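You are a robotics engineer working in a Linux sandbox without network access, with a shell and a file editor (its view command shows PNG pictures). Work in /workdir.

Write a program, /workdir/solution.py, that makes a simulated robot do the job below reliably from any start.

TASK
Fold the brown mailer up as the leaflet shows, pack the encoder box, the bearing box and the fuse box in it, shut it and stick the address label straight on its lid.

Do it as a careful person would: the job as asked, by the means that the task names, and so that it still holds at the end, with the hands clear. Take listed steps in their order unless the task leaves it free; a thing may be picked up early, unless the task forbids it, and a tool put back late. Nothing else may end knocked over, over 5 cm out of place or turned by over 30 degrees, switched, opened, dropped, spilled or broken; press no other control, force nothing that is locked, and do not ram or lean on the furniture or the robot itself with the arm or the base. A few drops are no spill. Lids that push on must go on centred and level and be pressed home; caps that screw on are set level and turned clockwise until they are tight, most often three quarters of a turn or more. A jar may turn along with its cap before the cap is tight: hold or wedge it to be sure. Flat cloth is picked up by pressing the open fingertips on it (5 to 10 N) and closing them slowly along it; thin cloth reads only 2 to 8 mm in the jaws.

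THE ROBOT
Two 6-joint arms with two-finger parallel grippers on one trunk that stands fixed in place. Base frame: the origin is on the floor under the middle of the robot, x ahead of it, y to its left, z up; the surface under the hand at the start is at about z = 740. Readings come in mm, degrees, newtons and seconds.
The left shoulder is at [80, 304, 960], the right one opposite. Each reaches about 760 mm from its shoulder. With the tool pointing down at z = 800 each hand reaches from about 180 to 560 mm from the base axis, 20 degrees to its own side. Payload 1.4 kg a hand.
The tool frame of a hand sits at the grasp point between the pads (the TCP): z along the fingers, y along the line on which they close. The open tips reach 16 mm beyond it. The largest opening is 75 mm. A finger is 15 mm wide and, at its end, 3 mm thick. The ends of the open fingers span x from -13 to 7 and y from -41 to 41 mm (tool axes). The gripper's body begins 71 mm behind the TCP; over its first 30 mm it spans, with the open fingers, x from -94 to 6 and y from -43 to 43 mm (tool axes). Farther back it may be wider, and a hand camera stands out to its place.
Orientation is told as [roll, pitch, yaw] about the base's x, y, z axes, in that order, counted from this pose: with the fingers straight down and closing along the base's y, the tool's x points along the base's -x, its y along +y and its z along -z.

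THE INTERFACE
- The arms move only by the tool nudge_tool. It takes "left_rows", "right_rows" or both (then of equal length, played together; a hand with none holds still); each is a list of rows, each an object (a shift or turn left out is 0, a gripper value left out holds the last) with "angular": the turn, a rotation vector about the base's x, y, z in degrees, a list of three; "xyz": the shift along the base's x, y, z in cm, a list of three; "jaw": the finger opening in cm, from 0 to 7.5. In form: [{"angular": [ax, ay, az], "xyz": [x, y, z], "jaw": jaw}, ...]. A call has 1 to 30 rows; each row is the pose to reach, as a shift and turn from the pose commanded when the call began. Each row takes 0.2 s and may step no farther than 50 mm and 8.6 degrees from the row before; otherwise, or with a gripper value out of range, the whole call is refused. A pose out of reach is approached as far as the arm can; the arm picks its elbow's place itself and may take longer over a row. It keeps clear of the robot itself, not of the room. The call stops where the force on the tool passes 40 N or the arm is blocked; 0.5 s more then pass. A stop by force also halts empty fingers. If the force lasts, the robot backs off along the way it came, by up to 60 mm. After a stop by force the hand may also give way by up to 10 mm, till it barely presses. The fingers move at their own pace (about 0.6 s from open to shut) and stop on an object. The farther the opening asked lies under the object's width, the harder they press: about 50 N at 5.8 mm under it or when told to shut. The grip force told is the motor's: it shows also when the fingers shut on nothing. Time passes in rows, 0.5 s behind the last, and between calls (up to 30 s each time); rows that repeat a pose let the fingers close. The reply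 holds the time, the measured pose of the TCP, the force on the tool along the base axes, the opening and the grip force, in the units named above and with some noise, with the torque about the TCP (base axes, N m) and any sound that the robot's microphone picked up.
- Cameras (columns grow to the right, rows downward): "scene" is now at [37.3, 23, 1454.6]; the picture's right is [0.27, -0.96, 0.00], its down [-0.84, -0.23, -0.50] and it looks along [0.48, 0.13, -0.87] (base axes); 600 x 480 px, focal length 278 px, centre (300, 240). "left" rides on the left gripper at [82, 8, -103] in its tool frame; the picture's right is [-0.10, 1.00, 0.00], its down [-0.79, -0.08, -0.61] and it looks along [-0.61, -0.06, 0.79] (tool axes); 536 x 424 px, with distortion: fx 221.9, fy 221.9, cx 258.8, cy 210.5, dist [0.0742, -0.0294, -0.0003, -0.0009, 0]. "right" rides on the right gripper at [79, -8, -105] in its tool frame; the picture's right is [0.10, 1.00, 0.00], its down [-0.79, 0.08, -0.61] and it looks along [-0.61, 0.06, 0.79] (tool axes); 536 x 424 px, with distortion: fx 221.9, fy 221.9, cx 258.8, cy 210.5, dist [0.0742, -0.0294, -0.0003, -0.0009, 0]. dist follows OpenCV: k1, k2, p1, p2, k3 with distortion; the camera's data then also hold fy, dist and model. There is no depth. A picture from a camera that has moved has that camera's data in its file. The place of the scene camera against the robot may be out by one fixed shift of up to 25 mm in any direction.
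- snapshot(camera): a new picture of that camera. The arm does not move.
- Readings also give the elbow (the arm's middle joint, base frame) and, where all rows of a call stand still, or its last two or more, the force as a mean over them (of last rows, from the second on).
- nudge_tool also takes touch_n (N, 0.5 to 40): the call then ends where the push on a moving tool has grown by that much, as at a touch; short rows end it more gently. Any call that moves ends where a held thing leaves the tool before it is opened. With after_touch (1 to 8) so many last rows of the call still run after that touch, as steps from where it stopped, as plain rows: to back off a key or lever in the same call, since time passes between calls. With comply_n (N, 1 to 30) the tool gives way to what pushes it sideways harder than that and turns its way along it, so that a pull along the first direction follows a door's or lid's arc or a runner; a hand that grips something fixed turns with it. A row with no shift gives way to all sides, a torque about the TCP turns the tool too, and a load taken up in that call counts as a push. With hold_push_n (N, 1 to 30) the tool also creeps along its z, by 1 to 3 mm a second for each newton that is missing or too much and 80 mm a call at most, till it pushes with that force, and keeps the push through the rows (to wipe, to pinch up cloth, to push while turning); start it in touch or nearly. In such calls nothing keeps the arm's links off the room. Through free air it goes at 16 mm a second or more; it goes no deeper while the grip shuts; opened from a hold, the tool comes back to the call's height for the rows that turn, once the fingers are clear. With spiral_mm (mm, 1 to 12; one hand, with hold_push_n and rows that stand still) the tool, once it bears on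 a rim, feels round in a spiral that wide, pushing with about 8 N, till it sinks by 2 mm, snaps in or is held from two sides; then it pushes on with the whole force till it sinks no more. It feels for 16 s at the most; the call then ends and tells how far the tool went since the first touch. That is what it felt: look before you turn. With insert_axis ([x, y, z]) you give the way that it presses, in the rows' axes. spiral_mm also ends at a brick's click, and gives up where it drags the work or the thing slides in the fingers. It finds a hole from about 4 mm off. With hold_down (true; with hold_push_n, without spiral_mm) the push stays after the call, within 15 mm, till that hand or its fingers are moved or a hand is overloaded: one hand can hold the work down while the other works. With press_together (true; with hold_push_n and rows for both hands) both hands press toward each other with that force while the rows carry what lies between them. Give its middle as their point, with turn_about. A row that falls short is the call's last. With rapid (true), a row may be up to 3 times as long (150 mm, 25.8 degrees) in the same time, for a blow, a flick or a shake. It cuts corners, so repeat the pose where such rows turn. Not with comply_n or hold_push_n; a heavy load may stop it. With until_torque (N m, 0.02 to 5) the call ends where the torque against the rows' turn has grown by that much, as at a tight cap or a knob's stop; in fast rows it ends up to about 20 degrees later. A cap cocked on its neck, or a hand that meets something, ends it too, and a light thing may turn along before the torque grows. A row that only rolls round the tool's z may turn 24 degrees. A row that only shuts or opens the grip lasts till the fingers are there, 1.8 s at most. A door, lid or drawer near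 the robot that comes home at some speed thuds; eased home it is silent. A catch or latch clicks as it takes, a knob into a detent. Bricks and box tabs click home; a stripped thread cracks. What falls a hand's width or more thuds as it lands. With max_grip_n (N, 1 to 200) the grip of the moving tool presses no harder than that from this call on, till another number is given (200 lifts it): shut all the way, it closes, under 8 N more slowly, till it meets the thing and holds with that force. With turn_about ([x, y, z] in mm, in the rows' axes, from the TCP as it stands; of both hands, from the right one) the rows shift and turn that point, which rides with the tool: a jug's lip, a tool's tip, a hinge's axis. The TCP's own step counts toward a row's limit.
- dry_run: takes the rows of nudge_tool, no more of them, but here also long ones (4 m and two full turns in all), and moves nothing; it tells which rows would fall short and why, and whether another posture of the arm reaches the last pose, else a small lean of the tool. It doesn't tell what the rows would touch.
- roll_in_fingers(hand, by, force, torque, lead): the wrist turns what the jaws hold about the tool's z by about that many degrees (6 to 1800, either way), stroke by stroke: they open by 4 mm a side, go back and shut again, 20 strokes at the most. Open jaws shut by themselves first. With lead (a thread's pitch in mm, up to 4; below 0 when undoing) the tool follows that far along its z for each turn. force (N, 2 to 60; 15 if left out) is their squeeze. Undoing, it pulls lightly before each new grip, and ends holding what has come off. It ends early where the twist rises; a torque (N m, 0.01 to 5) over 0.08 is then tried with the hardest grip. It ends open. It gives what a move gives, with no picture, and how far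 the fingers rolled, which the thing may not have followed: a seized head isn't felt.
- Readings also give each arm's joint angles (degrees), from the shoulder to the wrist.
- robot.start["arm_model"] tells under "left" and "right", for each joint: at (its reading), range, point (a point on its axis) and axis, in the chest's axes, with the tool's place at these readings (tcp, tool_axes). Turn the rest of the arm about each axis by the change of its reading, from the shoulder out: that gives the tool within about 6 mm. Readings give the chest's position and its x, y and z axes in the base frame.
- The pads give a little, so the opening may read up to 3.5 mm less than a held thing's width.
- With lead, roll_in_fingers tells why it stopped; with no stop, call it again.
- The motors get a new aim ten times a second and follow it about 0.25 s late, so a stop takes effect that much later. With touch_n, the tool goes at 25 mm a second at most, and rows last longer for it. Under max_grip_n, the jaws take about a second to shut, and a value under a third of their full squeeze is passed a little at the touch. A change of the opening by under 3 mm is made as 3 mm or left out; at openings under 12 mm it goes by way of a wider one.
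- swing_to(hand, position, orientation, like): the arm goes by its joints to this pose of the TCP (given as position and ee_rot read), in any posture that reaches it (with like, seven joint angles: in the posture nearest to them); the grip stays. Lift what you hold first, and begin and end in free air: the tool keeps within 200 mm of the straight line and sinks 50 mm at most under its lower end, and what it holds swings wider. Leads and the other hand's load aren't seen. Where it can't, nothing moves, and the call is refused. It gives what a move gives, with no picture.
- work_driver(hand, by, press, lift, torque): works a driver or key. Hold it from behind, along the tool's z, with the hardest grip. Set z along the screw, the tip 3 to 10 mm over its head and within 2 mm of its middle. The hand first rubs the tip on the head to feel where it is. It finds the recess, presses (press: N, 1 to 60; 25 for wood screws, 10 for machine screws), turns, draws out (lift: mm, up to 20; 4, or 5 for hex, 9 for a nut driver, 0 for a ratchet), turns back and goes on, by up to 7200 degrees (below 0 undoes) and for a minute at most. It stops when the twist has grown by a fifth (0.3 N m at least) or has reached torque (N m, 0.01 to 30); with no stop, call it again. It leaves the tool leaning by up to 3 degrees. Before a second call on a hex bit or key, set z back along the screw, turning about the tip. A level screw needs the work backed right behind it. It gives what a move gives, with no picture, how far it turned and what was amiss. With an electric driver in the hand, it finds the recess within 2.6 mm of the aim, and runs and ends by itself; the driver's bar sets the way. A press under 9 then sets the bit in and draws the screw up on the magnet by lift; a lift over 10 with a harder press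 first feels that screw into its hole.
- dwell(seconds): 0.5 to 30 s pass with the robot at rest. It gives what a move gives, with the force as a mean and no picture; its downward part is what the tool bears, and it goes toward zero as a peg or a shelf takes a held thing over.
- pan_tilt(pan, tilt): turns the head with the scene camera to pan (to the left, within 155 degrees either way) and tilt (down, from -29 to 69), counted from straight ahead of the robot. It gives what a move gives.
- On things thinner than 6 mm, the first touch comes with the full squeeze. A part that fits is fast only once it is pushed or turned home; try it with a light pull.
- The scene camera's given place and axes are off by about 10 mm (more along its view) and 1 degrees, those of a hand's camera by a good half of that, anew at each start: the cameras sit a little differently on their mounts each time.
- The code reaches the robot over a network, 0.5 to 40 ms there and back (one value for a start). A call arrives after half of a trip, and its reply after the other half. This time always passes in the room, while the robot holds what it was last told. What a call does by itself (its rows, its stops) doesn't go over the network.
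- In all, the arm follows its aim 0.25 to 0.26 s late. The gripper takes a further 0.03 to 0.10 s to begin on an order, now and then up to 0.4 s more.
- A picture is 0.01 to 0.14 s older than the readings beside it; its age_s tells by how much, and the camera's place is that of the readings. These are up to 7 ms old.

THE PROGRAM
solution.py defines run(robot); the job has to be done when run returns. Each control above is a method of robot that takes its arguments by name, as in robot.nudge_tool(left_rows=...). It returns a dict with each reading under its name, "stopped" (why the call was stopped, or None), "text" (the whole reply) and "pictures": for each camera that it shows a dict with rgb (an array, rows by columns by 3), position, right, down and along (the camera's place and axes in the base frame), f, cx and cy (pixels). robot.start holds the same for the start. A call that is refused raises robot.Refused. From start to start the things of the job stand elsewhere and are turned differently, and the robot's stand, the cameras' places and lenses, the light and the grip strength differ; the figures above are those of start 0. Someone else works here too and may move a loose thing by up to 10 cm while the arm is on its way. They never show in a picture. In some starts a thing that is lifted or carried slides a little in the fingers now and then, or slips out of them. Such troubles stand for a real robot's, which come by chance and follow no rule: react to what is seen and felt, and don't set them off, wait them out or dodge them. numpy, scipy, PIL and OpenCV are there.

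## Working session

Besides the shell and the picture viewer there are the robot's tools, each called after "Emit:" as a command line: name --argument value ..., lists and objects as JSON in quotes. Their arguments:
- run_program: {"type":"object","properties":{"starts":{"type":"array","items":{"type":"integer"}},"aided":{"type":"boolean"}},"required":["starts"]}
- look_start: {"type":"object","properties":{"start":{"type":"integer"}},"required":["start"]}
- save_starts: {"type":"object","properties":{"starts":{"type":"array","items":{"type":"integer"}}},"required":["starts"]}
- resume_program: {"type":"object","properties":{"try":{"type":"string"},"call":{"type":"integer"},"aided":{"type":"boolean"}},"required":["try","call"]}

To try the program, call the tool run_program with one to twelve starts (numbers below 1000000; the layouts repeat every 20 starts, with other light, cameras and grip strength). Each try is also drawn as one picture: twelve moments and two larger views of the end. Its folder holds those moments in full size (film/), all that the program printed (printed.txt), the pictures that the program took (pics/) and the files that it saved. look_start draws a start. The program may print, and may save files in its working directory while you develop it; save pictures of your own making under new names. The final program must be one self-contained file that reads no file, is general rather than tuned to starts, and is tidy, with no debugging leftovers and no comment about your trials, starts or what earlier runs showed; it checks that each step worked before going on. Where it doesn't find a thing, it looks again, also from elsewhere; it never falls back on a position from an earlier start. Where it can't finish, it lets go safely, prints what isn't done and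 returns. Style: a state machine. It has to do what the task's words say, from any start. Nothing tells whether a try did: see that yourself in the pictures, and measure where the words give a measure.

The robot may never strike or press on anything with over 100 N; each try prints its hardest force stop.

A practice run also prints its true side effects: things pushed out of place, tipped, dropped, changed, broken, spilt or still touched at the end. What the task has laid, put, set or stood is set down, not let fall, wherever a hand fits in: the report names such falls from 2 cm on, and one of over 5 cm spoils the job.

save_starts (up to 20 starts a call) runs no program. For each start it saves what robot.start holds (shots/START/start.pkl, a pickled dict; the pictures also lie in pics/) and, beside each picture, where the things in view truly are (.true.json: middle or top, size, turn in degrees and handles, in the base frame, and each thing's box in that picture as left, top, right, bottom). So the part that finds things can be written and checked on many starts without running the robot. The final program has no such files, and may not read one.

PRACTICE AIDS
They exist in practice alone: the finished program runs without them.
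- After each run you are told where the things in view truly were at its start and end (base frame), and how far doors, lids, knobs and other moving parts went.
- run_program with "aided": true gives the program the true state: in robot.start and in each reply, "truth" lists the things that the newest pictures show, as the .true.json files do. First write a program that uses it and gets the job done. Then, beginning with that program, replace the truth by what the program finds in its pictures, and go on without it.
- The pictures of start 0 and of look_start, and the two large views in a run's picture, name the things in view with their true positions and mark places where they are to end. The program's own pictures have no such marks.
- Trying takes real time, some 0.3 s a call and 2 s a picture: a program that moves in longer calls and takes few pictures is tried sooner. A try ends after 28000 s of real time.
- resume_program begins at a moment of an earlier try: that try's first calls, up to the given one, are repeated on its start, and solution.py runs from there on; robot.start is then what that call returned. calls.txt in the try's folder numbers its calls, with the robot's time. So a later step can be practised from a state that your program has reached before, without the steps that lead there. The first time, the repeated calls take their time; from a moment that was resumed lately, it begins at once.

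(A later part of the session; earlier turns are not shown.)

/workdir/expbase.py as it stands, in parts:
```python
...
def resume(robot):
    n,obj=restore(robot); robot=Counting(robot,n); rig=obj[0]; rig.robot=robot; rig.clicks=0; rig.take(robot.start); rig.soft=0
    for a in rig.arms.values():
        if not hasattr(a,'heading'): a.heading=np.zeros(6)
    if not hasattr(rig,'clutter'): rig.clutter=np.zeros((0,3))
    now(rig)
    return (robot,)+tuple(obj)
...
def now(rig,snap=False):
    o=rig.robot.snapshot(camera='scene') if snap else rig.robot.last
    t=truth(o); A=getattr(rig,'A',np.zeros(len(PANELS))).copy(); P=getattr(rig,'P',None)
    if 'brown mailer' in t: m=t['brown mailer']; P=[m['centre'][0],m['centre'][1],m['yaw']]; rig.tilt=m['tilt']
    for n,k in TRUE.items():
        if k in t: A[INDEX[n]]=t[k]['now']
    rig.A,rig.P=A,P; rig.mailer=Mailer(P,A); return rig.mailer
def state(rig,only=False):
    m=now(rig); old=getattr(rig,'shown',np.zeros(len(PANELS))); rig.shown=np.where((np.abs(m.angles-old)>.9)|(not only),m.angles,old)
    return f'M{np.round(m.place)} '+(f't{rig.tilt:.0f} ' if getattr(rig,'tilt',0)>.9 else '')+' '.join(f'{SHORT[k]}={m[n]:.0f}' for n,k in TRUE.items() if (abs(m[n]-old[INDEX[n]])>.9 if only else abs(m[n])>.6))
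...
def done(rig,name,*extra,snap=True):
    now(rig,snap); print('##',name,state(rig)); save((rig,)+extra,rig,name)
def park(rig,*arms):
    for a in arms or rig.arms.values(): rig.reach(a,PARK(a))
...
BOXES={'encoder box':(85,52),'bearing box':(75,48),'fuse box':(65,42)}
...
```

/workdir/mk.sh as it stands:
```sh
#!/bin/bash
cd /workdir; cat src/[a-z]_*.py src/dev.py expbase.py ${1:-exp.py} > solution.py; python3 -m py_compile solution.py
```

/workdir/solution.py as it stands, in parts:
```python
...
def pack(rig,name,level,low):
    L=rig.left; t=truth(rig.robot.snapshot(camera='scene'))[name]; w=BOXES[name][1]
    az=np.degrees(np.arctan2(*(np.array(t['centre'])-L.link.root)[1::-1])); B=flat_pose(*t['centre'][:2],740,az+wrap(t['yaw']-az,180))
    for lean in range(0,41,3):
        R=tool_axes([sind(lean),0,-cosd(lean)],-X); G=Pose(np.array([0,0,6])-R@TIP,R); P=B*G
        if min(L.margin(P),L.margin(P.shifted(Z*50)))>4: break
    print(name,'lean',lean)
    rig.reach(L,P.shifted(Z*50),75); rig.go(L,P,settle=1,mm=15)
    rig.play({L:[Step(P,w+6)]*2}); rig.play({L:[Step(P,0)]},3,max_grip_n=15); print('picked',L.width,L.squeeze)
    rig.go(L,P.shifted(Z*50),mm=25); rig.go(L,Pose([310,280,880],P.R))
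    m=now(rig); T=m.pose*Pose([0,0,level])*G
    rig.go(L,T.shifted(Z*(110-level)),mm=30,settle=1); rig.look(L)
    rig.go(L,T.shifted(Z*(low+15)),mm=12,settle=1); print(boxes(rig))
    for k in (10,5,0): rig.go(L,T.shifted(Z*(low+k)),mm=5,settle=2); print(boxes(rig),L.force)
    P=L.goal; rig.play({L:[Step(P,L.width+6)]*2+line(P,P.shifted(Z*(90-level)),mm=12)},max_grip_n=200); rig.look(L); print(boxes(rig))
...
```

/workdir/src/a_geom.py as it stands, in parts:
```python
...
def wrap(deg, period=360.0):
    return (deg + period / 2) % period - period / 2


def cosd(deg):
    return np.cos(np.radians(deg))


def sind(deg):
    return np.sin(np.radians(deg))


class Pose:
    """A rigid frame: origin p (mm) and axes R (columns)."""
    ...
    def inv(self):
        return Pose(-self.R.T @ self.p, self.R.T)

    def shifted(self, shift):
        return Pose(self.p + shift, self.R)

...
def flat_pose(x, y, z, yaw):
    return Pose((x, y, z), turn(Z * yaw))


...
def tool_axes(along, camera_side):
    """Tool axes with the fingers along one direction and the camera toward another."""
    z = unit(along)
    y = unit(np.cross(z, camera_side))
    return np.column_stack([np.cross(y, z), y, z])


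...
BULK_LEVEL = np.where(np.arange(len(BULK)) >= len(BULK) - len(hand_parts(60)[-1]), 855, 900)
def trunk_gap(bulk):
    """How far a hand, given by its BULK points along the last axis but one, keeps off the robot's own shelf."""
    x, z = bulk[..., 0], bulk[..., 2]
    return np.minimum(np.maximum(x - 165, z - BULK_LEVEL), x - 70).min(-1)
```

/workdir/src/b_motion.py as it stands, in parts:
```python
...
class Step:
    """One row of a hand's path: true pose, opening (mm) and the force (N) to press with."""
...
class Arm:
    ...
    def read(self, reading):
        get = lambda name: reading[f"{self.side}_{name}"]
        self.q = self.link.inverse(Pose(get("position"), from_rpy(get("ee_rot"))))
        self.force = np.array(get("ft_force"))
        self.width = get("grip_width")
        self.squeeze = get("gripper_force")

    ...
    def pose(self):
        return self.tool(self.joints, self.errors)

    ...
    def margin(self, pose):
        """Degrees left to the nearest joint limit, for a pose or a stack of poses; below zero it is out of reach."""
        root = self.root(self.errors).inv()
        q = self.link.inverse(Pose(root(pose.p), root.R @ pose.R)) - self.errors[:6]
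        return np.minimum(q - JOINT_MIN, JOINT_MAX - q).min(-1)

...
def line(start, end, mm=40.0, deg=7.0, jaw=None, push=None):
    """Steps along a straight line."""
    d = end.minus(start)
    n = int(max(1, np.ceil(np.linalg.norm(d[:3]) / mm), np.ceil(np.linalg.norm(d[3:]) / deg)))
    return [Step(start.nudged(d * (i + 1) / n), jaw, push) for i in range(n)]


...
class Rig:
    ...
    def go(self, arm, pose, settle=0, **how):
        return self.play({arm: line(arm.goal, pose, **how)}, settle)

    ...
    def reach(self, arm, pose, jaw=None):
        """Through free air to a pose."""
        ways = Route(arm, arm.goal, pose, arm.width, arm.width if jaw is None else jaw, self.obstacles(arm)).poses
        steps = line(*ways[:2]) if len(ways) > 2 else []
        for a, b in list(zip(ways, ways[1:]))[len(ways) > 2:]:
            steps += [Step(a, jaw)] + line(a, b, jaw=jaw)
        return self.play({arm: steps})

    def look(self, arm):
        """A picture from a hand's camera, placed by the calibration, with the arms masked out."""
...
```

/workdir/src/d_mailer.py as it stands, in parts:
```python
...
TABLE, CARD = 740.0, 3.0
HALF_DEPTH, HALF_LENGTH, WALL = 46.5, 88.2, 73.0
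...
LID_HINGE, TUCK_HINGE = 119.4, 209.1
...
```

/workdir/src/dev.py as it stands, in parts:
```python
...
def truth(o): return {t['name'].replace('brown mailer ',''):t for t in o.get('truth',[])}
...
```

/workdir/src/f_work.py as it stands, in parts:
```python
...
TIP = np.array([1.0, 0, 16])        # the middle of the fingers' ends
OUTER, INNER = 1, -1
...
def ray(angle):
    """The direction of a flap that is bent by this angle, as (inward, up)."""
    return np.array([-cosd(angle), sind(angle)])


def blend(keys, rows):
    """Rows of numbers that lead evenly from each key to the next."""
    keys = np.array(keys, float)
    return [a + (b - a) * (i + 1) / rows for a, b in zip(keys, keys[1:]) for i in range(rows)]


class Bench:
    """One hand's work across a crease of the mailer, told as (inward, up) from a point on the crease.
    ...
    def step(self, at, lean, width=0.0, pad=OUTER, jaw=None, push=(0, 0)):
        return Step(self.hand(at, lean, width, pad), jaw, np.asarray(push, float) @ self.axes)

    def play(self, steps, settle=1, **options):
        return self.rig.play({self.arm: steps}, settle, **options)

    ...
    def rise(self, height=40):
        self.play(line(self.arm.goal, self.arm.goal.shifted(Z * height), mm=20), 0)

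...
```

```bash
cd /workdir && cat src/dev.py expbase.py; cat vt.py; cat p.sh; ls runs | tail -15
```

```text
import pickle, os, glob
np.set_printoptions(precision=1, suppress=True, linewidth=200)
def truth(o): return {t['name'].replace('brown mailer ',''):t for t in o.get('truth',[])}
def mailer_truth(o):
    t=truth(o)['brown mailer']; return flat_pose(t['centre'][0],t['centre'][1],743,t['yaw'])
def strip(o): return {k:v for k,v in o.items() if k not in('pictures',)}
SHORT={'front wall':'F','back wall':'B','lid':'Lid','tuck flap':'T'}
for s_ in SIDES:
    for a_,b_ in (('outer wall','o'),('wall top','t'),('inner wall','i'),('front ear','fe'),('back ear','be'),('lid wing','w')): SHORT[f'{s_} {a_}']=s_[0].upper()+b_
def angles(o):
    t=truth(o); m=t.get('brown mailer')
    return (f"M{[round(x) for x in m['centre']]} {m['yaw']:.0f} t{m['tilt']:.0f} " if m else '')+' '.join(f"{v}={t[k]['now']:.0f}" for k,v in SHORT.items() if k in t and abs(t[k]['now'])>0.6)
class Counting:
    def __init__(s,robot,n=0): s._r=robot; s.n=n; s.start=robot.start; s.Refused=robot.Refused; s.last=robot.start
    def __getattr__(s,name):
        f=getattr(s._r,name)
        def call(**k):
            s.n+=1; o=f(**k); s.last=o
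            for ln in o['text'].split('\n'):
                if any(w in ln.lower() for w in('sound','click','thud','heard')): print('   SOUND',s.n,ln[:150])
            return o
        return call
def save(obj,rig,name):
    r=rig.robot; rig.robot=None; rep=rig.reply; rig.reply=strip(rep)
    dump((r.n,r.last['clock'] if 'clock' in r.last else rep['clock'],rep['left_position'],rep['right_position'],obj),f'ck_{r.n}_{name}.pkl'); rig.robot=r; rig.reply=rep; print(f'== checkpoint {name}: call {r.n} t={rep["clock"]}')
class Pk(pickle.Pickler):
    def persistent_id(s,o): return o.__name__ if isinstance(o,type) and globals().get(o.__name__) is o and o.__module__==Pose.__module__ else None
class Unp(pickle.Unpickler):
    def persistent_load(s,n): return globals()[n]
def dump(o,f):
    with open(f,'wb') as h: Pk(h).dump(o)
def undump(f): return Unp(open(f,'rb')).load()
def restore(robot):
    """the newest checkpoint whose clock and hands match robot.start"""
    st=robot.start
    if st.get('clock',1)==0: return None
    best=None
    for f in sorted(glob.glob('/workdir/runs/*/ck_*.pkl'),key=os.path.getmtime,reverse=True)[:150]:
        try: n,t,l,r,obj=Unp(open(f,'rb')).load()
        except Exception: continue
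        e=np.abs(np.r_[l,r]-np.r_[st['left_position'],st['right_position']]).max()+min(abs(st['clock']-t),5)
        if best is None or e<best[0]-.3: best=e,f,n,obj
    print('restored',best[1],round(best[0],1)); return best[2:]
import inspect
def quick_cal(rig,blank):
    park={a:Pose([330,-a.link.sign*330,930],from_rpy([0,-10,0])) for a in rig.arms.values()}
    rig.play({a:line(a.goal,park[a]) for a in park}); S=[]
    for a in park:
        s=-a.link.sign
        for yaw,tx,ty,d in ((0,0,0,290),(-45,0,-25,230),(-100,15,0,290),(-90,-30,-15,200),(-20,-35,0,230),(30,0,-15,260),(0,-10,10,190)):
            R=turn([tx*s,ty,0])@turn(Z*s*yaw)@FINGERS_DOWN
            cam=blank.pose([0,30,0])-R@unit([-.3,0,.95])*d; P=Pose(cam-R@[82,0,-103],R)
            P.p[2]=max(P.p[2],815)
            while a.margin(P)<4: P=Pose(P.p+unit(a.link.root-P.p)*[3,3,0],turn(np.cross(P.R[:,2],unit((P.p-a.link.root)*[1,1,0])))@P.R)
            rig.go(a,P,settle=2); v=rig.look(a); v.doubt=np.array([12.]*3+[4.]*3); S.append(Sighting(a,v,blank))
        rig.go(a,park[a],settle=0)
        a.cast=float(np.median([x.view.cast for x in S if x.arm is a]))
    print([x.agreeing for x in S])
    B,e=calibrate(list(park),[x for x in S if x.agreeing>70],blank); print('cal',B.place,e)
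    for a in park: print(a.errors)
    return B
def to_truth(rig,B,M):
    G=M*B.pose.inv()
    for a in rig.arms.values():
        T=G*a.root(a.errors); a.errors[9:12]=rotvec(T.R); a.errors[6:9]=T(a.link.root)-a.link.root; a.goal=a.pose
def resume(robot):
    n,obj=restore(robot); robot=Counting(robot,n); rig=obj[0]; rig.robot=robot; rig.clicks=0; rig.take(robot.start); rig.soft=0
    for a in rig.arms.values():
        if not hasattr(a,'heading'): a.heading=np.zeros(6)
    if not hasattr(rig,'clutter'): rig.clutter=np.zeros((0,3))
    now(rig)
    return (robot,)+tuple(obj)
PARK=lambda a:Pose([330,-a.link.sign*330,930],from_rpy([0,-10,0]))
TRUE={('wall',-1):'front wall',('wall',1):'back wall','lid':'lid','tuck':'tuck flap'}
for s_,n_ in((-1,'left'),(1,'right')): TRUE.update({('outer',s_):n_+' outer wall',('top',s_):n_+' wall top',('inner',s_):n_+' inner wall',('ear',s_,-1):n_+' front ear',('ear',s_,1):n_+' back ear',('wing',s_):n_+' lid wing'})
def now(rig,snap=False):
    o=rig.robot.snapshot(camera='scene') if snap else rig.robot.last
    t=truth(o); A=getattr(rig,'A',np.zeros(len(PANELS))).copy(); P=getattr(rig,'P',None)
    if 'brown mailer' in t: m=t['brown mailer']; P=[m['centre'][0],m['centre'][1],m['yaw']]; rig.tilt=m['tilt']
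    for n,k in TRUE.items():
        if k in t: A[INDEX[n]]=t[k]['now']
    rig.A,rig.P=A,P; rig.mailer=Mailer(P,A); return rig.mailer
def state(rig,only=False):
    m=now(rig); old=getattr(rig,'shown',np.zeros(len(PANELS))); rig.shown=np.where((np.abs(m.angles-old)>.9)|(not only),m.angles,old)
    return f'M{np.round(m.place)} '+(f't{rig.tilt:.0f} ' if getattr(rig,'tilt',0)>.9 else '')+' '.join(f'{SHORT[k]}={m[n]:.0f}' for n,k in TRUE.items() if (abs(m[n]-old[INDEX[n]])>.9 if only else abs(m[n])>.6))
_play=Rig.play
def _shown(self,paths,settle=0,**k):
    fs=[f for f in inspect.stack(0)[1:5] if f.function not in('play','go')]; tag=fs[0].function
    for a,st in paths.items():
        m=min(a.margin(s.pose) for s in st)
        if m<1: print('OUT OF REACH',tag,a.side,round(m,1),st[-1].pose.p,[a.joints_for(s.pose) for s in st if a.margin(s.pose)==m][0])
        if m<-5: raise SystemExit
    ok=_play(self,paths,settle,**k); M=now(self).pose
    if tag not in QUIET or not ok:
        print(f'[{self.robot.n}] {tag}: '+''.join(f'{a.side[0]}{M.inv()(a.pose(TIP))} e{a.pose.minus(a.goal)[:3]@M.R} w{a.width:.0f} ' for a in paths)+state(self,True)+(''.join(f' |{a.side[0]} '+touching(self.mailer,a.pose,a.width,skip=a not in paths) for a in self.arms.values()) if TOUCH else ''))
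    if not ok and not self.soft: raise SystemExit
    return ok
QUIET={'reach','rise'}; TOUCH=[]
Rig.play=_shown
def done(rig,name,*extra,snap=True):
    now(rig,snap); print('##',name,state(rig)); save((rig,)+extra,rig,name)
def park(rig,*arms):
    for a in arms or rig.arms.values(): rig.reach(a,PARK(a))
def run(robot):
    try: main(robot)
    except SystemExit: print('aborted')
DEEP=cv2.distanceTransform((PANEL_MAP>=0).astype('u1'),cv2.DIST_L2,5)/2
def depth(p): i=np.clip((np.asarray(p)[...,:2]+300)*2,0,1199).astype(int); return DEEP[i[...,1],i[...,0]]
def upright(arm,p,lean=10,back=8):
    R=turn(X*lean*arm.link.sign)@turn(-Y*back)@FINGERS_DOWN; return Pose(p-R@TIP,R)
def drag(rig,m,to,N=7):
    T=flat_pose(to[0],to[1],743,to[2]); d=T.minus(m.pose); n=int(max(abs(d[5])/5,np.linalg.norm(d[:3])/14))+1
    way=[m.pose.nudged(d*k/n) for k in range(n+1)]
    g=np.array([(u,v,0) for u in range(-230,231,10) for v in range(-110,271,10)],float); g=g[depth(g)>16]
    mid=way[n//2]; c=mid([0,25,0]); pts={}
    for a in (rig.left,rig.right):
        want=c+Y*-a.link.sign*125; want[0]=np.clip(want[0],385,430)
        pts[a]=g[np.argmin(np.linalg.norm(mid(g)-want,axis=1))]
    tr={a:[upright(a,w(pts[a])) for w in way] for a in pts}
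    rig.play({a:line(a.goal,t[0].shifted(Z*70),jaw=0) for a,t in tr.items()})
    rig.play({a:line(a.goal,t[0].shifted(Z*12))+line(t[0].shifted(Z*12),t[0].shifted(-Z*2),mm=6)+[Step(t[0].shifted(-Z*2),push=-Z*N)] for a,t in tr.items()},settle=1)
    rig.play({a:[Step(q.shifted(-Z*2),push=-Z*N+unit(q.p-p.p)*N*.5) for p,q in zip(t,t[1:])] for a,t in tr.items()},settle=1)
    rig.play({a:[Step(a.pose,push=-Z*N)]*2+[Step(a.pose)]+line(a.pose,a.pose.shifted(Z*70)) for a in tr})
BOXES={'encoder box':(85,52),'bearing box':(75,48),'fuse box':(65,42)}
def above(arm,p,yaw,lean=0):
    az=np.degrees(np.arctan2(*(p-arm.link.root)[1::-1])); yaw=az+wrap(yaw-az,180)
    R=turn(Z*yaw)@FINGERS_DOWN; P=Pose(p-R@TIP,R); way=unit((p-arm.link.root)*[1,1,0])
    for t in range(0,41,2):
        Rt=turn(np.cross(way,Z)*t)@R; P=Pose(p-Rt@TIP,Rt)
        if min(arm.margin(P),arm.margin(P.shifted(Z*60)))>3: break
    return P
def pick(rig,arm,name):
    t=truth(rig.robot.snapshot(camera='scene'))[name]; P=above(arm,np.array([*t['centre'][:2],743.]),t['yaw'])
    rig.play({arm:line(arm.goal,P.shifted(Z*60),jaw=75)+line(P.shifted(Z*60),P,mm=15)},settle=1)
    rig.play({arm:[Step(P,jaw=BOXES[name][1]+6)]*2}); rig.play({arm:[Step(P,jaw=0)]},settle=4,max_grip_n=15); print('picked',name,arm.width,arm.squeeze)
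    rig.go(arm,P.shifted(Z*60),mm=20); return P
def put(rig,arm,P):
    rig.play({arm:line(arm.goal,P.shifted(Z*50))+line(P.shifted(Z*50),P.shifted(-Z*2),mm=12)},settle=1)
    rig.play({arm:[Step(P,jaw=min(75,arm.width+15))]*2+line(P,P.shifted(Z*60),mm=20)},max_grip_n=200)
def tab(rig,s):
    m=now(rig); a=[m[(k,s)] for k in('outer','top','inner')]; p=m.pose.inv()(m.frame(('inner',s))([s*239.4,0,-1.5]))
    return f'ang{np.array(a)} end u{abs(p[0]):.1f} z{p[2]:.1f}'
_g=np.array([(u,v,-1.5) for u in np.arange(-243,244,5.) for v in np.arange(-119,276,5.)]); _o=PANEL_MAP[((_g[:,1]+300)*2).astype(int),((_g[:,0]+300)*2).astype(int)]
FINE,FINE_PANEL=np.vstack([_g[_o>=0],RIM]),np.r_[_o[_o>=0],RIM_PANEL]
def touching(m,pose,w,lim=2,skip=0):
    q=pose.inv()(m.locate(FINE,FINE_PANEL)); out=[]
    for nm,h in zip(('f-','f+','body','wrist','cam'),hand_faces(round(w))):
        if skip and nm[0]=='f': continue
        d=(q@h[:,:3].T+h[:,3]).max(1)-1.5
        for i in np.unique(FINE_PANEL[d<lim]):
            k=np.nonzero(FINE_PANEL==i)[0]; k=k[d[k].argmin()]
            out.append(f"{nm}:{SHORT[TRUE[PANELS[i].name]] if i else 'floor'}{d[k]:.0f}@{q[k].round().astype(int).tolist()}".replace(' ',''))
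    return ' '.join(out)
from solution import *
import json,time,sys
def lv(f):
    f=f.replace('.png','').replace('.json',''); d=json.load(open(f+'.json')); d['rgb']=cv2.imread(f+'.png')[...,::-1].copy(); return View(d)
def last(k=-1): return sorted(glob.glob('/workdir/runs/*'))[k]
def sheet(ims,cols,out='v/a.png',scale=1):
    h=max(i.shape[0] for i in ims); w=max(i.shape[1] for i in ims)
    ims=[np.pad(i,((0,h-i.shape[0]),(0,w-i.shape[1]),(0,0))) for i in ims]
    while len(ims)%cols: ims.append(ims[0]*0)
    S=np.vstack([np.hstack(ims[i:i+cols]) for i in range(0,len(ims),cols)])
    cv2.imwrite(out,cv2.resize(S,None,fx=scale,fy=scale,interpolation=cv2.INTER_AREA if scale<1 else cv2.INTER_CUBIC)[...,::-1])
def gam(i,g=.7): return (255*(i/255.)**g).astype('u1')
def pic(f,crop=(130,90,470,360)):
    im=gam(cv2.imread(f)[...,::-1])
    if 'scene' in f: im=cv2.resize(im[crop[1]:crop[3],crop[0]:crop[2]],(536,424),interpolation=cv2.INTER_CUBIC)
    else: im=im[::-1,::-1]
    im=np.ascontiguousarray(im); cv2.putText(im,os.path.basename(f)[:-4],(4,416),0,.55,(255,255,0),2); return im
if __name__=='__main__':
    # vt.py run from to [cols] [scale]
    a=sys.argv; d=last() if a[1]=='.' else glob.glob(f'/workdir/runs/{a[1]}*')[0]
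    fs=[f for f in sorted(glob.glob(d+'/pics/*.png'),key=lambda f:int(os.path.basename(f).split('_')[0])) if int(a[2])<=int(os.path.basename(f).split('_')[0])<=int(a[3])]
    print(len(fs)); sheet([pic(f) for f in fs],int(a[4]) if len(a)>4 else 3,scale=float(a[5]) if len(a)>5 else .8)
def tru(s):
    o={}
    for c in('left','right','scene'):
        d=json.load(open(f'/workdir/shots/{s}/pics/000_{c}.true.json')); o.update({t['name']:t for t in d['things']})
    return o
#!/bin/bash
# p.sh [n lines] : printed text of the newest run without the holder's column
d=$(ls -d runs/*|tail -1); sed -E "s/\| ${H:-r} tip[^|]*//" $d/printed.txt | head -${1:-100}
122_start4
123_start4
124_start4
125_start4
126_start4
127_start4
128_start4
129_start4
130_start4
131_start4
132_start4
133_start4
134_start4
135_start4
136_start4
```

```bash
cd /workdir && ls runs/134_start4 runs/134_start4/film; ls runs/134_start4/pics | tail -8; tail -30 runs/136_start4/printed.txt
```

```text
runs/134_start4:
calls.txt
ck_285_bent.pkl
ck_289_open.pkl
film
film.png
pics
printed.txt
solution.py

runs/134_start4/film:
00_490s.png
01_490s.png
02_516s.png
03_516s.png
04_523s.png
05_523s.png
06_547s.png
07_547s.png
08_557s.png
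09_557s.png
10_557s.png
11_557s.png
346_scene.json
346_scene.png
354_scene.json
354_scene.png
358_scene.json
358_scene.png
[294] pack: l[-119.9  360.     1.4] e[-1.5 -1.5 -1.6] w52 M[377.  50. -50.]  |l  |r 
picked 51.6 16.2
[295] pack: l[-116.5  365.2   55.4] e[1.6 3.3 2.4] w52 M[377.  50. -50.]  |l  |r 
[296] pack: l[-218.5  100.9  122.9] e[-0.   1.3  1.7] w52 M[377.  50. -50.]  |l  |r 
[297] pack: l[-115.8    7.9  113. ] e[-4.1 -1.  -2.9] w52 M[425. -51. -60.]  |l  |r 
[299] pack: l[-155.4    5.8   22.1] e[-4.8 -3.3 -3.8] w52 M[451. -81. -57.] Lid=-57 Lt=90 |l  |r 
enc[-149.6    6.5   28. ] y7 t34 bea[-383.1  397.8    5. ] y57 t0 fus[-622.8  216.1    5. ] y83 t0
[300] pack: l[-155.1    6.4   22. ] e[-4.6 -2.8  1.1] w52 M[451. -81. -57.]  |l  |r 
enc[-149.     7.4   28. ] y8 t35 bea[-383.1  397.8    5. ] y57 t0 fus[-622.8  216.1    5. ] y83 t0 [ 0.6 -1.7  4.9]
[301] pack: l[-153.9    7.2   21.4] e[-3.6 -2.   5.4] w52 M[451. -81. -57.]  |l  |r 
enc[-148.5    8.2   27. ] y8 t33 bea[-383.1  397.8    5. ] y57 t0 fus[-622.8  216.1    5. ] y83 t0 [-0.8 -0.6  5.9]
[302] pack: l[-151.2    7.4   19.2] e[-0.9 -1.9  8.2] w52 M[451. -81. -57.]  |l  |r 
enc[-147.1    8.5   25. ] y8 t30 bea[-383.1  397.8    5. ] y57 t0 fus[-622.8  216.1    5. ] y83 t0 [-2.3  0.3  7.3]
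[303] pack: l[-150.8    8.7  100.5] e[-0.6 -0.6 -0.5] w58 M[451. -81. -57.]  |l  |r 
enc[-142.1    8.8    5. ] y8 t0 bea[-383.1  397.8    5. ] y57 t0 fus[-622.8  216.1    5. ] y83 t0
Traceback (most recent call last):
  File "solution.py", line 1420, in run
    try: main(robot)
         ~~~~^^^^^^^
  File "solution.py", line 1490, in main
    pack(rig,'encoder box',0,5); pack(rig,'bearing box',16,-1); pack(rig,'fuse box',32,-1)
                                 ~~~~^^^^^^^^^^^^^^^^^^^^^^^^^
  File "solution.py", line 1473, in pack
    L=rig.left; t=truth(rig.robot.snapshot(camera='scene'))[name]; w=BOXES[name][1]
                  ~~~~~~~~~~~~~~~~~~~~~~~~~~~~~~~~~~~~~~~~~^^^^^^
KeyError: 'bearing box'
```

View /workdir/runs/134_start4/film/11_557s.png

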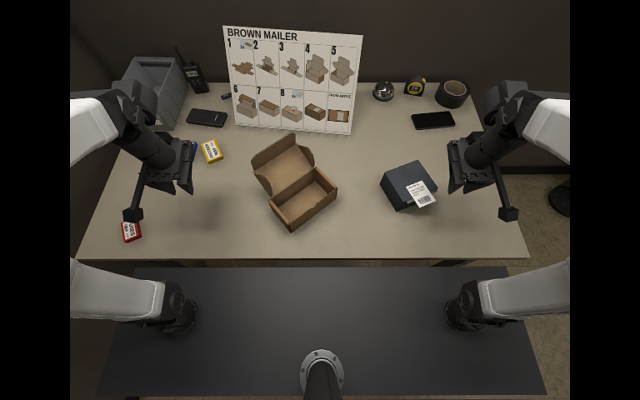

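```bash
cd /workdir && cat > exp.py <<'EOF'
SEEN={}
def boxes(rig):
    t=truth(rig.robot.last); M=now(rig).pose
    return ' '.join(f"{k[:3]}{M.inv()(v['centre'])} y{wrap(v['yaw']-M.yaw,180):.0f} t{v['tilt']}" for k,v in t.items() if k in BOXES and np.linalg.norm(M.inv()(v['centre']))<200)
def pack(rig,name,level,low):
    L=rig.left; t=SEEN[name]; w=BOXES[name][1]
    az=np.degrees(np.arctan2(*(np.array(t['centre'])-L.link.root)[1::-1])); B=flat_pose(*t['centre'][:2],740,az+wrap(t['yaw']-az,180))
    for lean in range(0,41,3):
        R=tool_axes([sind(lean),0,-cosd(lean)],-X); G=Pose(np.array([0,0,6])-R@TIP,R); P=B*G
        if min(L.margin(P),L.margin(P.shifted(Z*50)))>4: break
    print(name,'lean',lean)
    rig.reach(L,P.shifted(Z*50),75); rig.go(L,P,settle=1,mm=15)
    rig.play({L:[Step(P,w+6)]*2}); rig.play({L:[Step(P,0)]},3,max_grip_n=15); print('picked',L.width,L.squeeze)
    rig.go(L,P.shifted(Z*50),mm=25)
    m=now(rig); T=m.pose*Pose([0,0,level])*G
    W=m.pose*Pose([-190,-20,105])*G
    rig.go(L,Pose([W.p[0],W.p[1]+120,W.p[2]],P.R)); rig.go(L,W)
    rig.go(L,T.shifted(Z*(100-level)),mm=30,settle=1); rig.look(L)
    rig.go(L,T.shifted(Z*(low+25)),mm=12,settle=1); print(boxes(rig))
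    for k in (15,10,5,0): rig.go(L,T.shifted(Z*(low+k)),mm=5,settle=2); print(boxes(rig),L.force)
    P=L.goal; rig.play({L:[Step(P,L.width+6)]*2+line(P,T.shifted(Z*(100-level)),mm=12)},max_grip_n=200); rig.look(L); print(boxes(rig))
    rig.go(L,W)
def main(robot):
    robot,rig,*_=resume(robot); L,R=rig.left,rig.right
    TOUCH.append(1); m=now(rig)
    SEEN.update({'encoder box':dict(centre=[578,373,748],yaw=28),'bearing box':dict(centre=[576,457,748],yaw=180),'fuse box':dict(centre=[293,559,748],yaw=-154)})
    SEEN.update({k:v for k,v in truth(robot.snapshot(camera='scene')).items() if k in BOXES})
    pack(rig,'encoder box',0,5); pack(rig,'bearing box',16,-1); pack(rig,'fuse box',32,-1)
    park(rig,L); done(rig,'packed')
EOF
./mk.sh
```

```text
(no output)
```

Emit:
resume_program --try "136_start4" --call 289 --aided true

```text
start 4: the program ran to its end; ended at 594 s after 24 calls; force stops 0; side effects: bearing box is still touched; picture: runs/137_start4/film.png
truly, at the start (base frame, mm): brown mailer middle [381.0, 39.0, 741.0], turned -94.0 degrees; encoder box middle [578.0, 373.0, 748.0], turned 28.0 degrees; brown mailer inside top [385.0, 39.0, 743.0], turned -94.0 degrees; bearing box middle [576.0, 457.0, 748.0], turned 180.0 degrees; fuse box middle [517.0, 258.0, 748.0], turned -120.0 degrees; address label middle [377.0, -287.0, 815.0], turned -67.0 degrees; label feeder middle [420.0, -268.0, 777.0], turned -67.0 degrees; brown mailer right inner wall middle [368.0, -165.0, 741.0], turned to -0.0 degrees (shut 90.0, open 0.0); brown mailer right wall top middle [371.0, -126.0, 741.0], turned to -0.0 degrees (shut 90.0, open 0.0); brown mailer right outer wall middle [373.0, -86.0, 741.0], turned to -0.0 degrees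 (shut 90.0, open 0.0); brown mailer right front ear middle [293.0, -61.0, 741.0], turned to -0.0 degrees (shut 90.0, open 0.0); brown mailer right back ear middle [456.0, -71.0, 741.0], turned to 0.0 degrees (shut 90.0, open 0.0); brown mailer left inner wall middle [394.0, 242.0, 741.0], turned to -0.0 degrees (shut 90.0, open 0.0); brown mailer right lid wing middle [537.0, -74.0, 741.0], turned to 0.0 degrees (shut 90.0, open 0.0)
truly, at the end (base frame, mm): brown mailer middle [374.0, 52.0, 741.0], turned -50.0 degrees; encoder box middle [376.0, 50.0, 751.0], turned -50.0 degrees; brown mailer inside top [377.0, 54.0, 743.0], turned -50.0 degrees; bearing box middle [269.0, 321.0, 851.0], turned 180.0 degrees; fuse box middle [293.0, 559.0, 748.0], turned -154.0 degrees; address label middle [377.0, -287.0, 815.0], turned -67.0 degrees; label feeder middle [420.0, -268.0, 777.0], turned -67.0 degrees; brown mailer left lid wing middle [382.0, 153.0, 860.0], turned to 98.7 degrees (shut 90.0, open 0.0); brown mailer left wall top middle [319.0, 117.0, 815.0], turned to 88.7 degrees (shut 90.0, open 0.0); brown mailer left back ear middle [340.0, 134.0, 777.0], turned to 89.4 degrees (shut 90.0, open 0.0); brown mailer left outer wall middle [317.0, 120.0, 778.0], turned to 89.6 degrees (shut 90.0, open 0.0); brown mailer left front ear middle [299.0, 100.0, 777.0], turned to 89.4 degrees (shut 90.0, open 0.0); brown mailer lid middle [440.0, 106.0, 839.0], turned to -56.1 degrees (shut 90.0, open 0.0); brown mailer tuck flap middle [466.0, 128.0, 895.0], turned to 64.3 degrees (shut 90.0, open 0.0); brown mailer back wall middle [410.0, 82.0, 778.0], turned to 88.6 degrees (shut 90.0, open 0.0); brown mailer front wall middle [337.0, 21.0, 778.0], turned to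 88.7 degrees (shut 90.0, open 0.0)
truly, parts that move: brown mailer right inner wall turns from 90 (shut) to 0 (open) degrees: -0 at the start, -0 to 90.8 on the way, 90.5 at the end; brown mailer right wall top turns from 90 (shut) to 0 (open) degrees: -0 at the start, -0 to 88.9 on the way, 88.9 at the end; brown mailer right outer wall turns from 90 (shut) to 0 (open) degrees: -0 at the start, -0 to 89.6 on the way, 89.6 at the end; brown mailer right front ear turns from 90 (shut) to 0 (open) degrees: -0 at the start, -0 to 89.4 on the way, 89.4 at the end; brown mailer right back ear turns from 90 (shut) to 0 (open) degrees: 0 at the start, 0 to 89.4 on the way, 89.4 at the end; brown mailer left inner wall turns from 90 (shut) to 0 (open) degrees: -0 at the start, -0 to -0 on the way, -0 at the end; brown mailer right lid wing turns from 90 (shut) to 0 (open) degrees: 0 at the start, 0 to 91.4 on the way, 88.6 at the end; brown mailer left lid wing turns from 90 (shut) to 0 (open) degrees: 98.7 at the start, 98.7 to 98.7 on the way, 98.7 at the end
restored /workdir/runs/134_start4/ck_289_open.pkl 0.3
encoder box lean 15
[292] pack: l[-119.9  359.3   -1.6] e[-1.6 -2.1 -4.6] w74 M[377.  50. -50.]  |l  |r 
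[293] pack: l[-119.5  360.3   -4. ] e[-1.2 -1.2 -6.9] w58 M[377.  50. -50.]  |l  |r 
[294] pack: l[-121.5  356.    -2.9] e[-3.  -5.2 -5.9] w52 M[377.  50. -50.]  |l  |r 
picked 51.7 16.8
[295] pack: l[-117.5  363.6   56.1] e[0.7 1.9 3.1] w52 M[377.  50. -50.]  |l  |r 
[296] pack: l[-282.9   61.7  111.2] e[1.3 1.4 0.1] w52 M[377.  50. -50.]  |l  |r 
[297] pack: l[-192.5  -19.5  108.4] e[-2.4  0.5 -2.6] w52 M[377.  50. -50.]  |l  |r 
[298] pack: l[ -3.1  -0.6 103.9] e[-2.9 -0.5 -2.1] w52 M[377.  50. -50.]  |l  |r 
[300] pack: l[-0.7 -0.2 35. ] e[-0.6 -0.1 -0.9] w52 M[377.  50. -50.]  |l body:Rw2@[-97,44,-57] |r 
enc[ 2.8  0.2 41. ] y0 t0
[301] pack: l[-0.7  0.1 24.5] e[-0.7  0.1 -1.5] w52 M[377.  50. -50.]  |l f-:F1@[9,-48,-34] f+:B1@[9,48,-35] f+:Lid1@[10,48,-35] |r 
enc[ 2.8  0.2 31. ] y0 t0 [ 0.5 -0.3  1.1]
[302] pack: l[-0.4 -0.8 19.7] e[-0.4 -0.8 -1.3] w52 M[377.  50. -50.]  |l f-:F-1@[5,-47,-38] f+:B0@[9,49,-40] f+:Lid0@[9,49,-40] |r 
enc[ 2.8  0.2 26. ] y0 t0 [-0.5  0.5  1.2]
[303] pack: l[-0.9 -0.5 16.3] e[-0.9 -0.5  0.3] w52 M[377.  50. -50.]  |l f-:F-2@[7,-47,-42] f+:B-1@[7,48,-43] f+:Lid-1@[8,48,-43] |r 
enc[ 2.8  0.2 23. ] y0 t0 [ 0.2 -0.7  3.5]
[304] pack: l[-1.  -0.1 16.4] e[-1.  -0.1  5.4] w52 M[377.  50. -50.]  |l f-:F-1@[6,-48,-42] f+:B-1@[7,48,-43] f+:Lid-1@[4,48,-42] |r 
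enc[ 2.8  0.2 23. ] y0 t0 [-2.7  0.9  5.6]
[305] pack: l[  3.6   1.  105.5] e[ 0.  -0.  -0.5] w58 M[374.  52. -50.] Rw=89 |l  |r 
enc[2.8 0.2 8. ] y0 t0
[307] pack: l[-186.2  -18.3  112.1] e[0.3 0.7 1.1] w58 M[374.  52. -50.]  |l  |r 
bearing box lean 18
[309] pack: l[-181.2  414.8    2.2] e[-0.8 -0.3 -0.8] w75 M[374.  52. -50.]  |l  |r 
[310] pack: l[-180.7  414.5    1.1] e[-0.2 -0.5 -1.8] w54 M[374.  52. -50.]  |l  |r 
[311] pack: l[-181.   414.5    1.2] e[-0.6 -0.6 -1.8] w48 M[374.  52. -50.]  |l  |r 
picked 47.9 16.8
[312] pack: l[-178.4  419.7   55.9] e[1.8 4.4 2.9] w48 M[374.  52. -50.]  |l  |r 
call cut short: None ["left hand out of reach, approached as far as the arm can: row 10 (row 10: the arm would meet the robot's body; short by 32.0 mm and 0.0 degrees)"]
[313] pack: l[-275.9   89.4  106. ] e[0. 0. 0.] w48 M[374.  52. -50.]  |l  |r 
aborted
```

```bash
cd /workdir && python3 - <<'EOF'
import re
s=open('src/a_geom.py').read()
s=s.replace('''    x, z = bulk[..., 0], bulk[..., 2]
    return np.minimum(np.maximum(x - 165, z - BULK_LEVEL), x - 70).min(-1)''','''    x, y, z = np.moveaxis(bulk, -1, 0)
    return np.min([np.maximum(x - 165, z - BULK_LEVEL), x - 70, np.hypot(x - 60, np.abs(y) - 300) - 85], 0).min(-1)''')
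s=s.replace("keeps off the robot's own shelf","keeps off the robot's shelf and shoulders")
open('src/a_geom.py','w').write(s)
s=open('exp.py').read()
s=s.replace("rig.go(L,Pose([W.p[0],W.p[1]+120,W.p[2]],P.R)); rig.go(L,W)","rig.reach(L,W)")
s=s.replace("np.array([0,0,6])","np.array([0,0,8])").replace("pack(rig,'encoder box',0,5)","pack(rig,'encoder box',0,8)").replace("Pose([0,0,level])","Pose([0,3,level])")
s=s.replace("for k in (15,10,5,0)","for k in (10,5,0)")
open('exp.py','w').write(s)
EOF
./mk.sh
```

```text
(no output)
```

Emit:
resume_program --try "137_start4" --call 289 --aided true

```text
start 4: the program ran to its end; ended at 630 s after 48 calls; force stops 0; side effects: none; picture: runs/138_start4/film.png
truly, at the start (base frame, mm): brown mailer middle [381.0, 39.0, 741.0], turned -94.0 degrees; encoder box middle [578.0, 373.0, 748.0], turned 28.0 degrees; brown mailer inside top [385.0, 39.0, 743.0], turned -94.0 degrees; bearing box middle [576.0, 457.0, 748.0], turned 180.0 degrees; fuse box middle [517.0, 258.0, 748.0], turned -120.0 degrees; address label middle [377.0, -287.0, 815.0], turned -67.0 degrees; label feeder middle [420.0, -268.0, 777.0], turned -67.0 degrees; brown mailer right inner wall middle [368.0, -165.0, 741.0], turned to -0.0 degrees (shut 90.0, open 0.0); brown mailer right wall top middle [371.0, -126.0, 741.0], turned to -0.0 degrees (shut 90.0, open 0.0); brown mailer right outer wall middle [373.0, -86.0, 741.0], turned to -0.0 degrees (shut 90.0, open 0.0); brown mailer right front ear middle [293.0, -61.0, 741.0], turned to -0.0 degrees (shut 90.0, open 0.0); brown mailer right back ear middle [456.0, -71.0, 741.0], turned to 0.0 degrees (shut 90.0, open 0.0); brown mailer left inner wall middle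 [394.0, 242.0, 741.0], turned to -0.0 degrees (shut 90.0, open 0.0); brown mailer right lid wing middle [537.0, -74.0, 741.0], turned to 0.0 degrees (shut 90.0, open 0.0)
truly, at the end (base frame, mm): brown mailer middle [378.0, 55.0, 741.0], turned -50.0 degrees; encoder box middle [383.0, 54.0, 751.0], turned -50.0 degrees; brown mailer inside top [381.0, 58.0, 743.0], turned -50.0 degrees; bearing box middle [383.0, 53.0, 767.0], turned 130.0 degrees; fuse box middle [383.0, 52.0, 783.0], turned 130.0 degrees; address label middle [377.0, -287.0, 815.0], turned -67.0 degrees; label feeder middle [420.0, -268.0, 777.0], turned -67.0 degrees; brown mailer left lid wing middle [389.0, 159.0, 857.0], turned to 98.7 degrees (shut 90.0, open 0.0); brown mailer left wall top middle [323.0, 120.0, 815.0], turned to 88.6 degrees (shut 90.0, open 0.0); brown mailer left back ear middle [344.0, 137.0, 777.0], turned to 89.4 degrees (shut 90.0, open 0.0); brown mailer tuck flap middle [476.0, 137.0, 887.0], turned to 64.3 degrees (shut 90.0, open 0.0); brown mailer left outer wall middle [321.0, 123.0, 778.0], turned to 89.6 degrees (shut 90.0, open 0.0); brown mailer left inner wall middle [325.0, 117.0, 779.0], turned to 90.8 degrees (shut 90.0, open 0.0); brown mailer lid middle [446.0, 112.0, 835.0], turned to -62.2 degrees (shut 90.0, open 0.0); brown mailer back wall middle [414.0, 85.0, 778.0], turned to 88.7 degrees (shut 90.0, open 0.0); brown mailer right lid wing middle [486.0, 43.0, 857.0], turned to 85.8 degrees (shut 90.0, open 0.0)
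truly, parts that move: brown mailer right inner wall turns from 90 (shut) to 0 (open) degrees: -0 at the start, -0 to 90.8 on the way, 90.7 at the end; brown mailer right wall top turns from 90 (shut) to 0 (open) degrees: -0 at the start, -0 to 88.8 on the way, 88.8 at the end; brown mailer right outer wall turns from 90 (shut) to 0 (open) degrees: -0 at the start, -0 to 89.6 on the way, 89.6 at the end; brown mailer right front ear turns from 90 (shut) to 0 (open) degrees: -0 at the start, -0 to 89.4 on the way, 89.4 at the end; brown mailer right back ear turns from 90 (shut) to 0 (open) degrees: 0 at the start, 0 to 89.4 on the way, 89.4 at the end; brown mailer left inner wall turns from 90 (shut) to 0 (open) degrees: -0 at the start, -0 to 90.8 on the way, 90.8 at the end; brown mailer right lid wing turns from 90 (shut) to 0 (open) degrees: 0 at the start, 0 to 91.4 on the way, 85.8 at the end; brown mailer left lid wing turns from 90 (shut) to 0 (open) degrees: 98.7 at the start, 98.7 to 98.7 on the way, 98.7 at the end
.9] w48 M[375.  53. -50.]  |l  |r 
enc[4.  3.2 8. ] y0 t0 bea[ 2.6  3.1 46. ] y0 t0
[315] pack: l[-5.5  2.4 28.9] e[-5.3 -0.5 -4. ] w48 M[375.  53. -50.]  |l  |r 
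enc[4.  3.2 8. ] y0 t0 bea[ 0.5  2.2 31. ] y0 t0 [-0.5 -0.4  0.6]
[316] pack: l[-3.9  1.9 24.6] e[-3.7 -1.  -3.3] w48 M[375.  53. -50.]  |l f+:B1@[8,46,-36] f+:Lid1@[8,46,-36] |r 
enc[4.  3.2 8. ] y0 t0 bea[ 2.6  3.1 27. ] y0 t0 [-4.4  3.2 -0.2]
[317] pack: l[-2.   2.4 21.3] e[-1.9 -0.5 -1.7] w48 M[375.  53. -50.]  |l f+:B-0@[5,45,-38] f+:Lid-0@[5,45,-38] |r 
enc[4.  3.2 8. ] y0 t0 bea[ 4.6  4.  24. ] y0 t0 [-3.4  2.   2. ]
[318] pack: l[ -1.3   1.2 107.9] e[-1.4 -0.4 -0.1] w54 M[376.  54. -51.]  |l  |r 
enc[3.9 3.3 8. ] y0 t0 bea[ 3.9  3.3 24. ] y0 t0
[320] pack: l[-188.8  -24.3  115.3] e[0.7 0.3 2.3] w54 M[376.  54. -51.]  |l  |r 
fuse box lean 0
[322] pack: l[-444.4  254.     3.7] e[ 0.3  0.7 -1.3] w75 M[376.  54. -51.]  |l  |r 
[323] pack: l[-444.3  251.2    3.1] e[ 0.4 -2.  -1.9] w48 M[376.  54. -51.]  |l  |r 
[324] pack: l[-444.2  251.5    3.3] e[ 0.5 -1.7 -1.7] w41 M[376.  54. -51.]  |l  |r 
picked 41.4 14.5
[325] pack: l[-446.1  259.9   58. ] e[-1.3  6.2  3.1] w41 M[376.  54. -51.]  |l  |r 
[327] pack: l[ -1.8   2.1 106.4] e[-1.7 -0.8 -1.6] w41 M[376.  54. -51.]  |l  |r 
[329] pack: l[ 1.2  2.9 63.5] e[ 1.2 -0.1 -0.5] w41 M[376.  54. -51.] Lid=-59 |l f+:Rw0@[-77,46,-55] body:Rw2@[-77,47,-60] |r 
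enc[3.9 3.3 8. ] y0 t0 bea[ 3.9  3.3 24. ] y0 t0 fus[ 6.1  2.8 64. ] y0 t1
[330] pack: l[ 2.6  3.  48.7] e[ 2.5  0.  -0.3] w41 M[376.  54. -51.] Lid=-64 |l f+:Rw-1@[-75,46,-56] |r 
enc[3.9 3.3 8. ] y0 t0 bea[ 3.9  3.3 24. ] y0 t0 fus[ 6.9  2.1 50. ] y0 t1 [-0.1 -1.1  1.8]
[331] pack: l[ 3.3  4.  47.6] e[3.1 0.9 3.6] w41 M[376.  54. -51.]  |l f+:Rw-1@[-75,46,-57] body:Rw2@[-75,47,-61] |r 
enc[3.9 3.3 8. ] y0 t0 bea[ 3.9  3.3 24. ] y0 t0 fus[ 7.5  2.9 48. ] y0 t1 [0.6 0.3 2. ]
[332] pack: l[ 1.4  3.  39.4] e[ 1.3 -0.   0.4] w41 M[376.  54. -51.]  |l f+:Rw-1@[-76,46,-54] body:Rw0@[-76,46,-61] |r 
enc[3.9 3.3 8. ] y0 t0 bea[ 3.9  3.3 24. ] y0 t0 fus[ 6.1  2.8 40. ] y0 t1 [ 0.8 -1.2  4.1]
[333] pack: l[ -0.2   0.7 107.7] e[ 0.2 -0.  -0.3] w47 M[378.  55. -50.] Lid=-62 Rw=86 |l  |r 
enc[4.  3.2 8. ] y0 t0 bea[ 4.7  2.5 24. ] y0 t0 fus[ 5.5  1.9 40. ] y0 t0
[335] pack: l[-191.4  -19.   114.3] e[-0.6 -0.1  1.3] w47 M[378.  55. -50.]  |l  |r 
## packed M[378.  55. -50.] F=89 B=89 Lid=-62 T=64 Lo=90 Lt=89 Li=91 Lfe=89 Lbe=89 Lw=99 Ro=90 Rt=89 Ri=91 Rfe=89 Rbe=89 Rw=86
== checkpoint packed: call 337 t=630.3
```

```bash
cd /workdir && cp exp.py old/exp_pack.py && cat > exp.py <<'EOF'
def shut(rig, mailer):
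    bench = Bench(rig, mailer, (0, HALF_DEPTH), Y, -X)
    def astride(lid, tuck, push=0.0, gap=0.0, front=42, back=33, opening=None):
        ridge = np.array([0, WALL]) + (TUCK_HINGE - LID_HINGE) * ray(90 + lid)
        on_tuck = ridge + front * ray(90 + lid + tuck) + (CARD / 2 + gap) * ray(lid + tuck)
        on_lid = ridge - back * ray(90 + lid) + CARD / 2 * ray(lid)
        span = on_tuck - on_lid
        lean, width = min(np.degrees(np.arctan2(span[1], span[0])), 30), min(np.linalg.norm(span), 70)
        force = push * ray(np.interp(lid, (-60, 0, 40), (200, 235, 265)))
        if opening: return bench.step(on_lid, 0, opening, OUTER, opening, (0, -push))
        return bench.step(on_tuck, lean, width, INNER, width, force)
    lid, tuck = mailer['lid'], mailer['tuck']
    s = astride(lid, tuck, gap=20)
    rig.reach(rig.left, s.pose.shifted(-20 * s.pose.R[:, 2]), s.jaw); bench.play([s, astride(lid, tuck, gap=10)])
    keys = [(lid, tuck, 0), (-35, 74, 1.5), (-10, 80, 2), (12, 86, 2), (28, 96, 2.5), (36, 122, 3), (46, 124, 3), (56, 122, 3)]
    for a, b in zip(keys, keys[1:]): bench.play([astride(*row) for row in blend([a, b], 4)])
    rig.look(rig.left)
    bench.play([astride(56, 122, 2.5, opening=w) for w in (50, 62, 74)])
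    for a, b in ((56, 70), (70, 82), (82, 90)): bench.play([astride(l, 100, 3, opening=74) for l in np.linspace(a, b, 3)])
    for f in (5, 8, 12): bench.play([astride(90, 90, f, opening=74)], 2)
    bench.rise(60); print(state(rig))
def main(robot):
    robot,rig,*_=resume(robot); L,R=rig.left,rig.right
    TOUCH.append(1); m=now(rig)
    shut(rig,m)
    park(rig,L); done(rig,'shut')
EOF
./mk.sh
```

```text
(no output)
```

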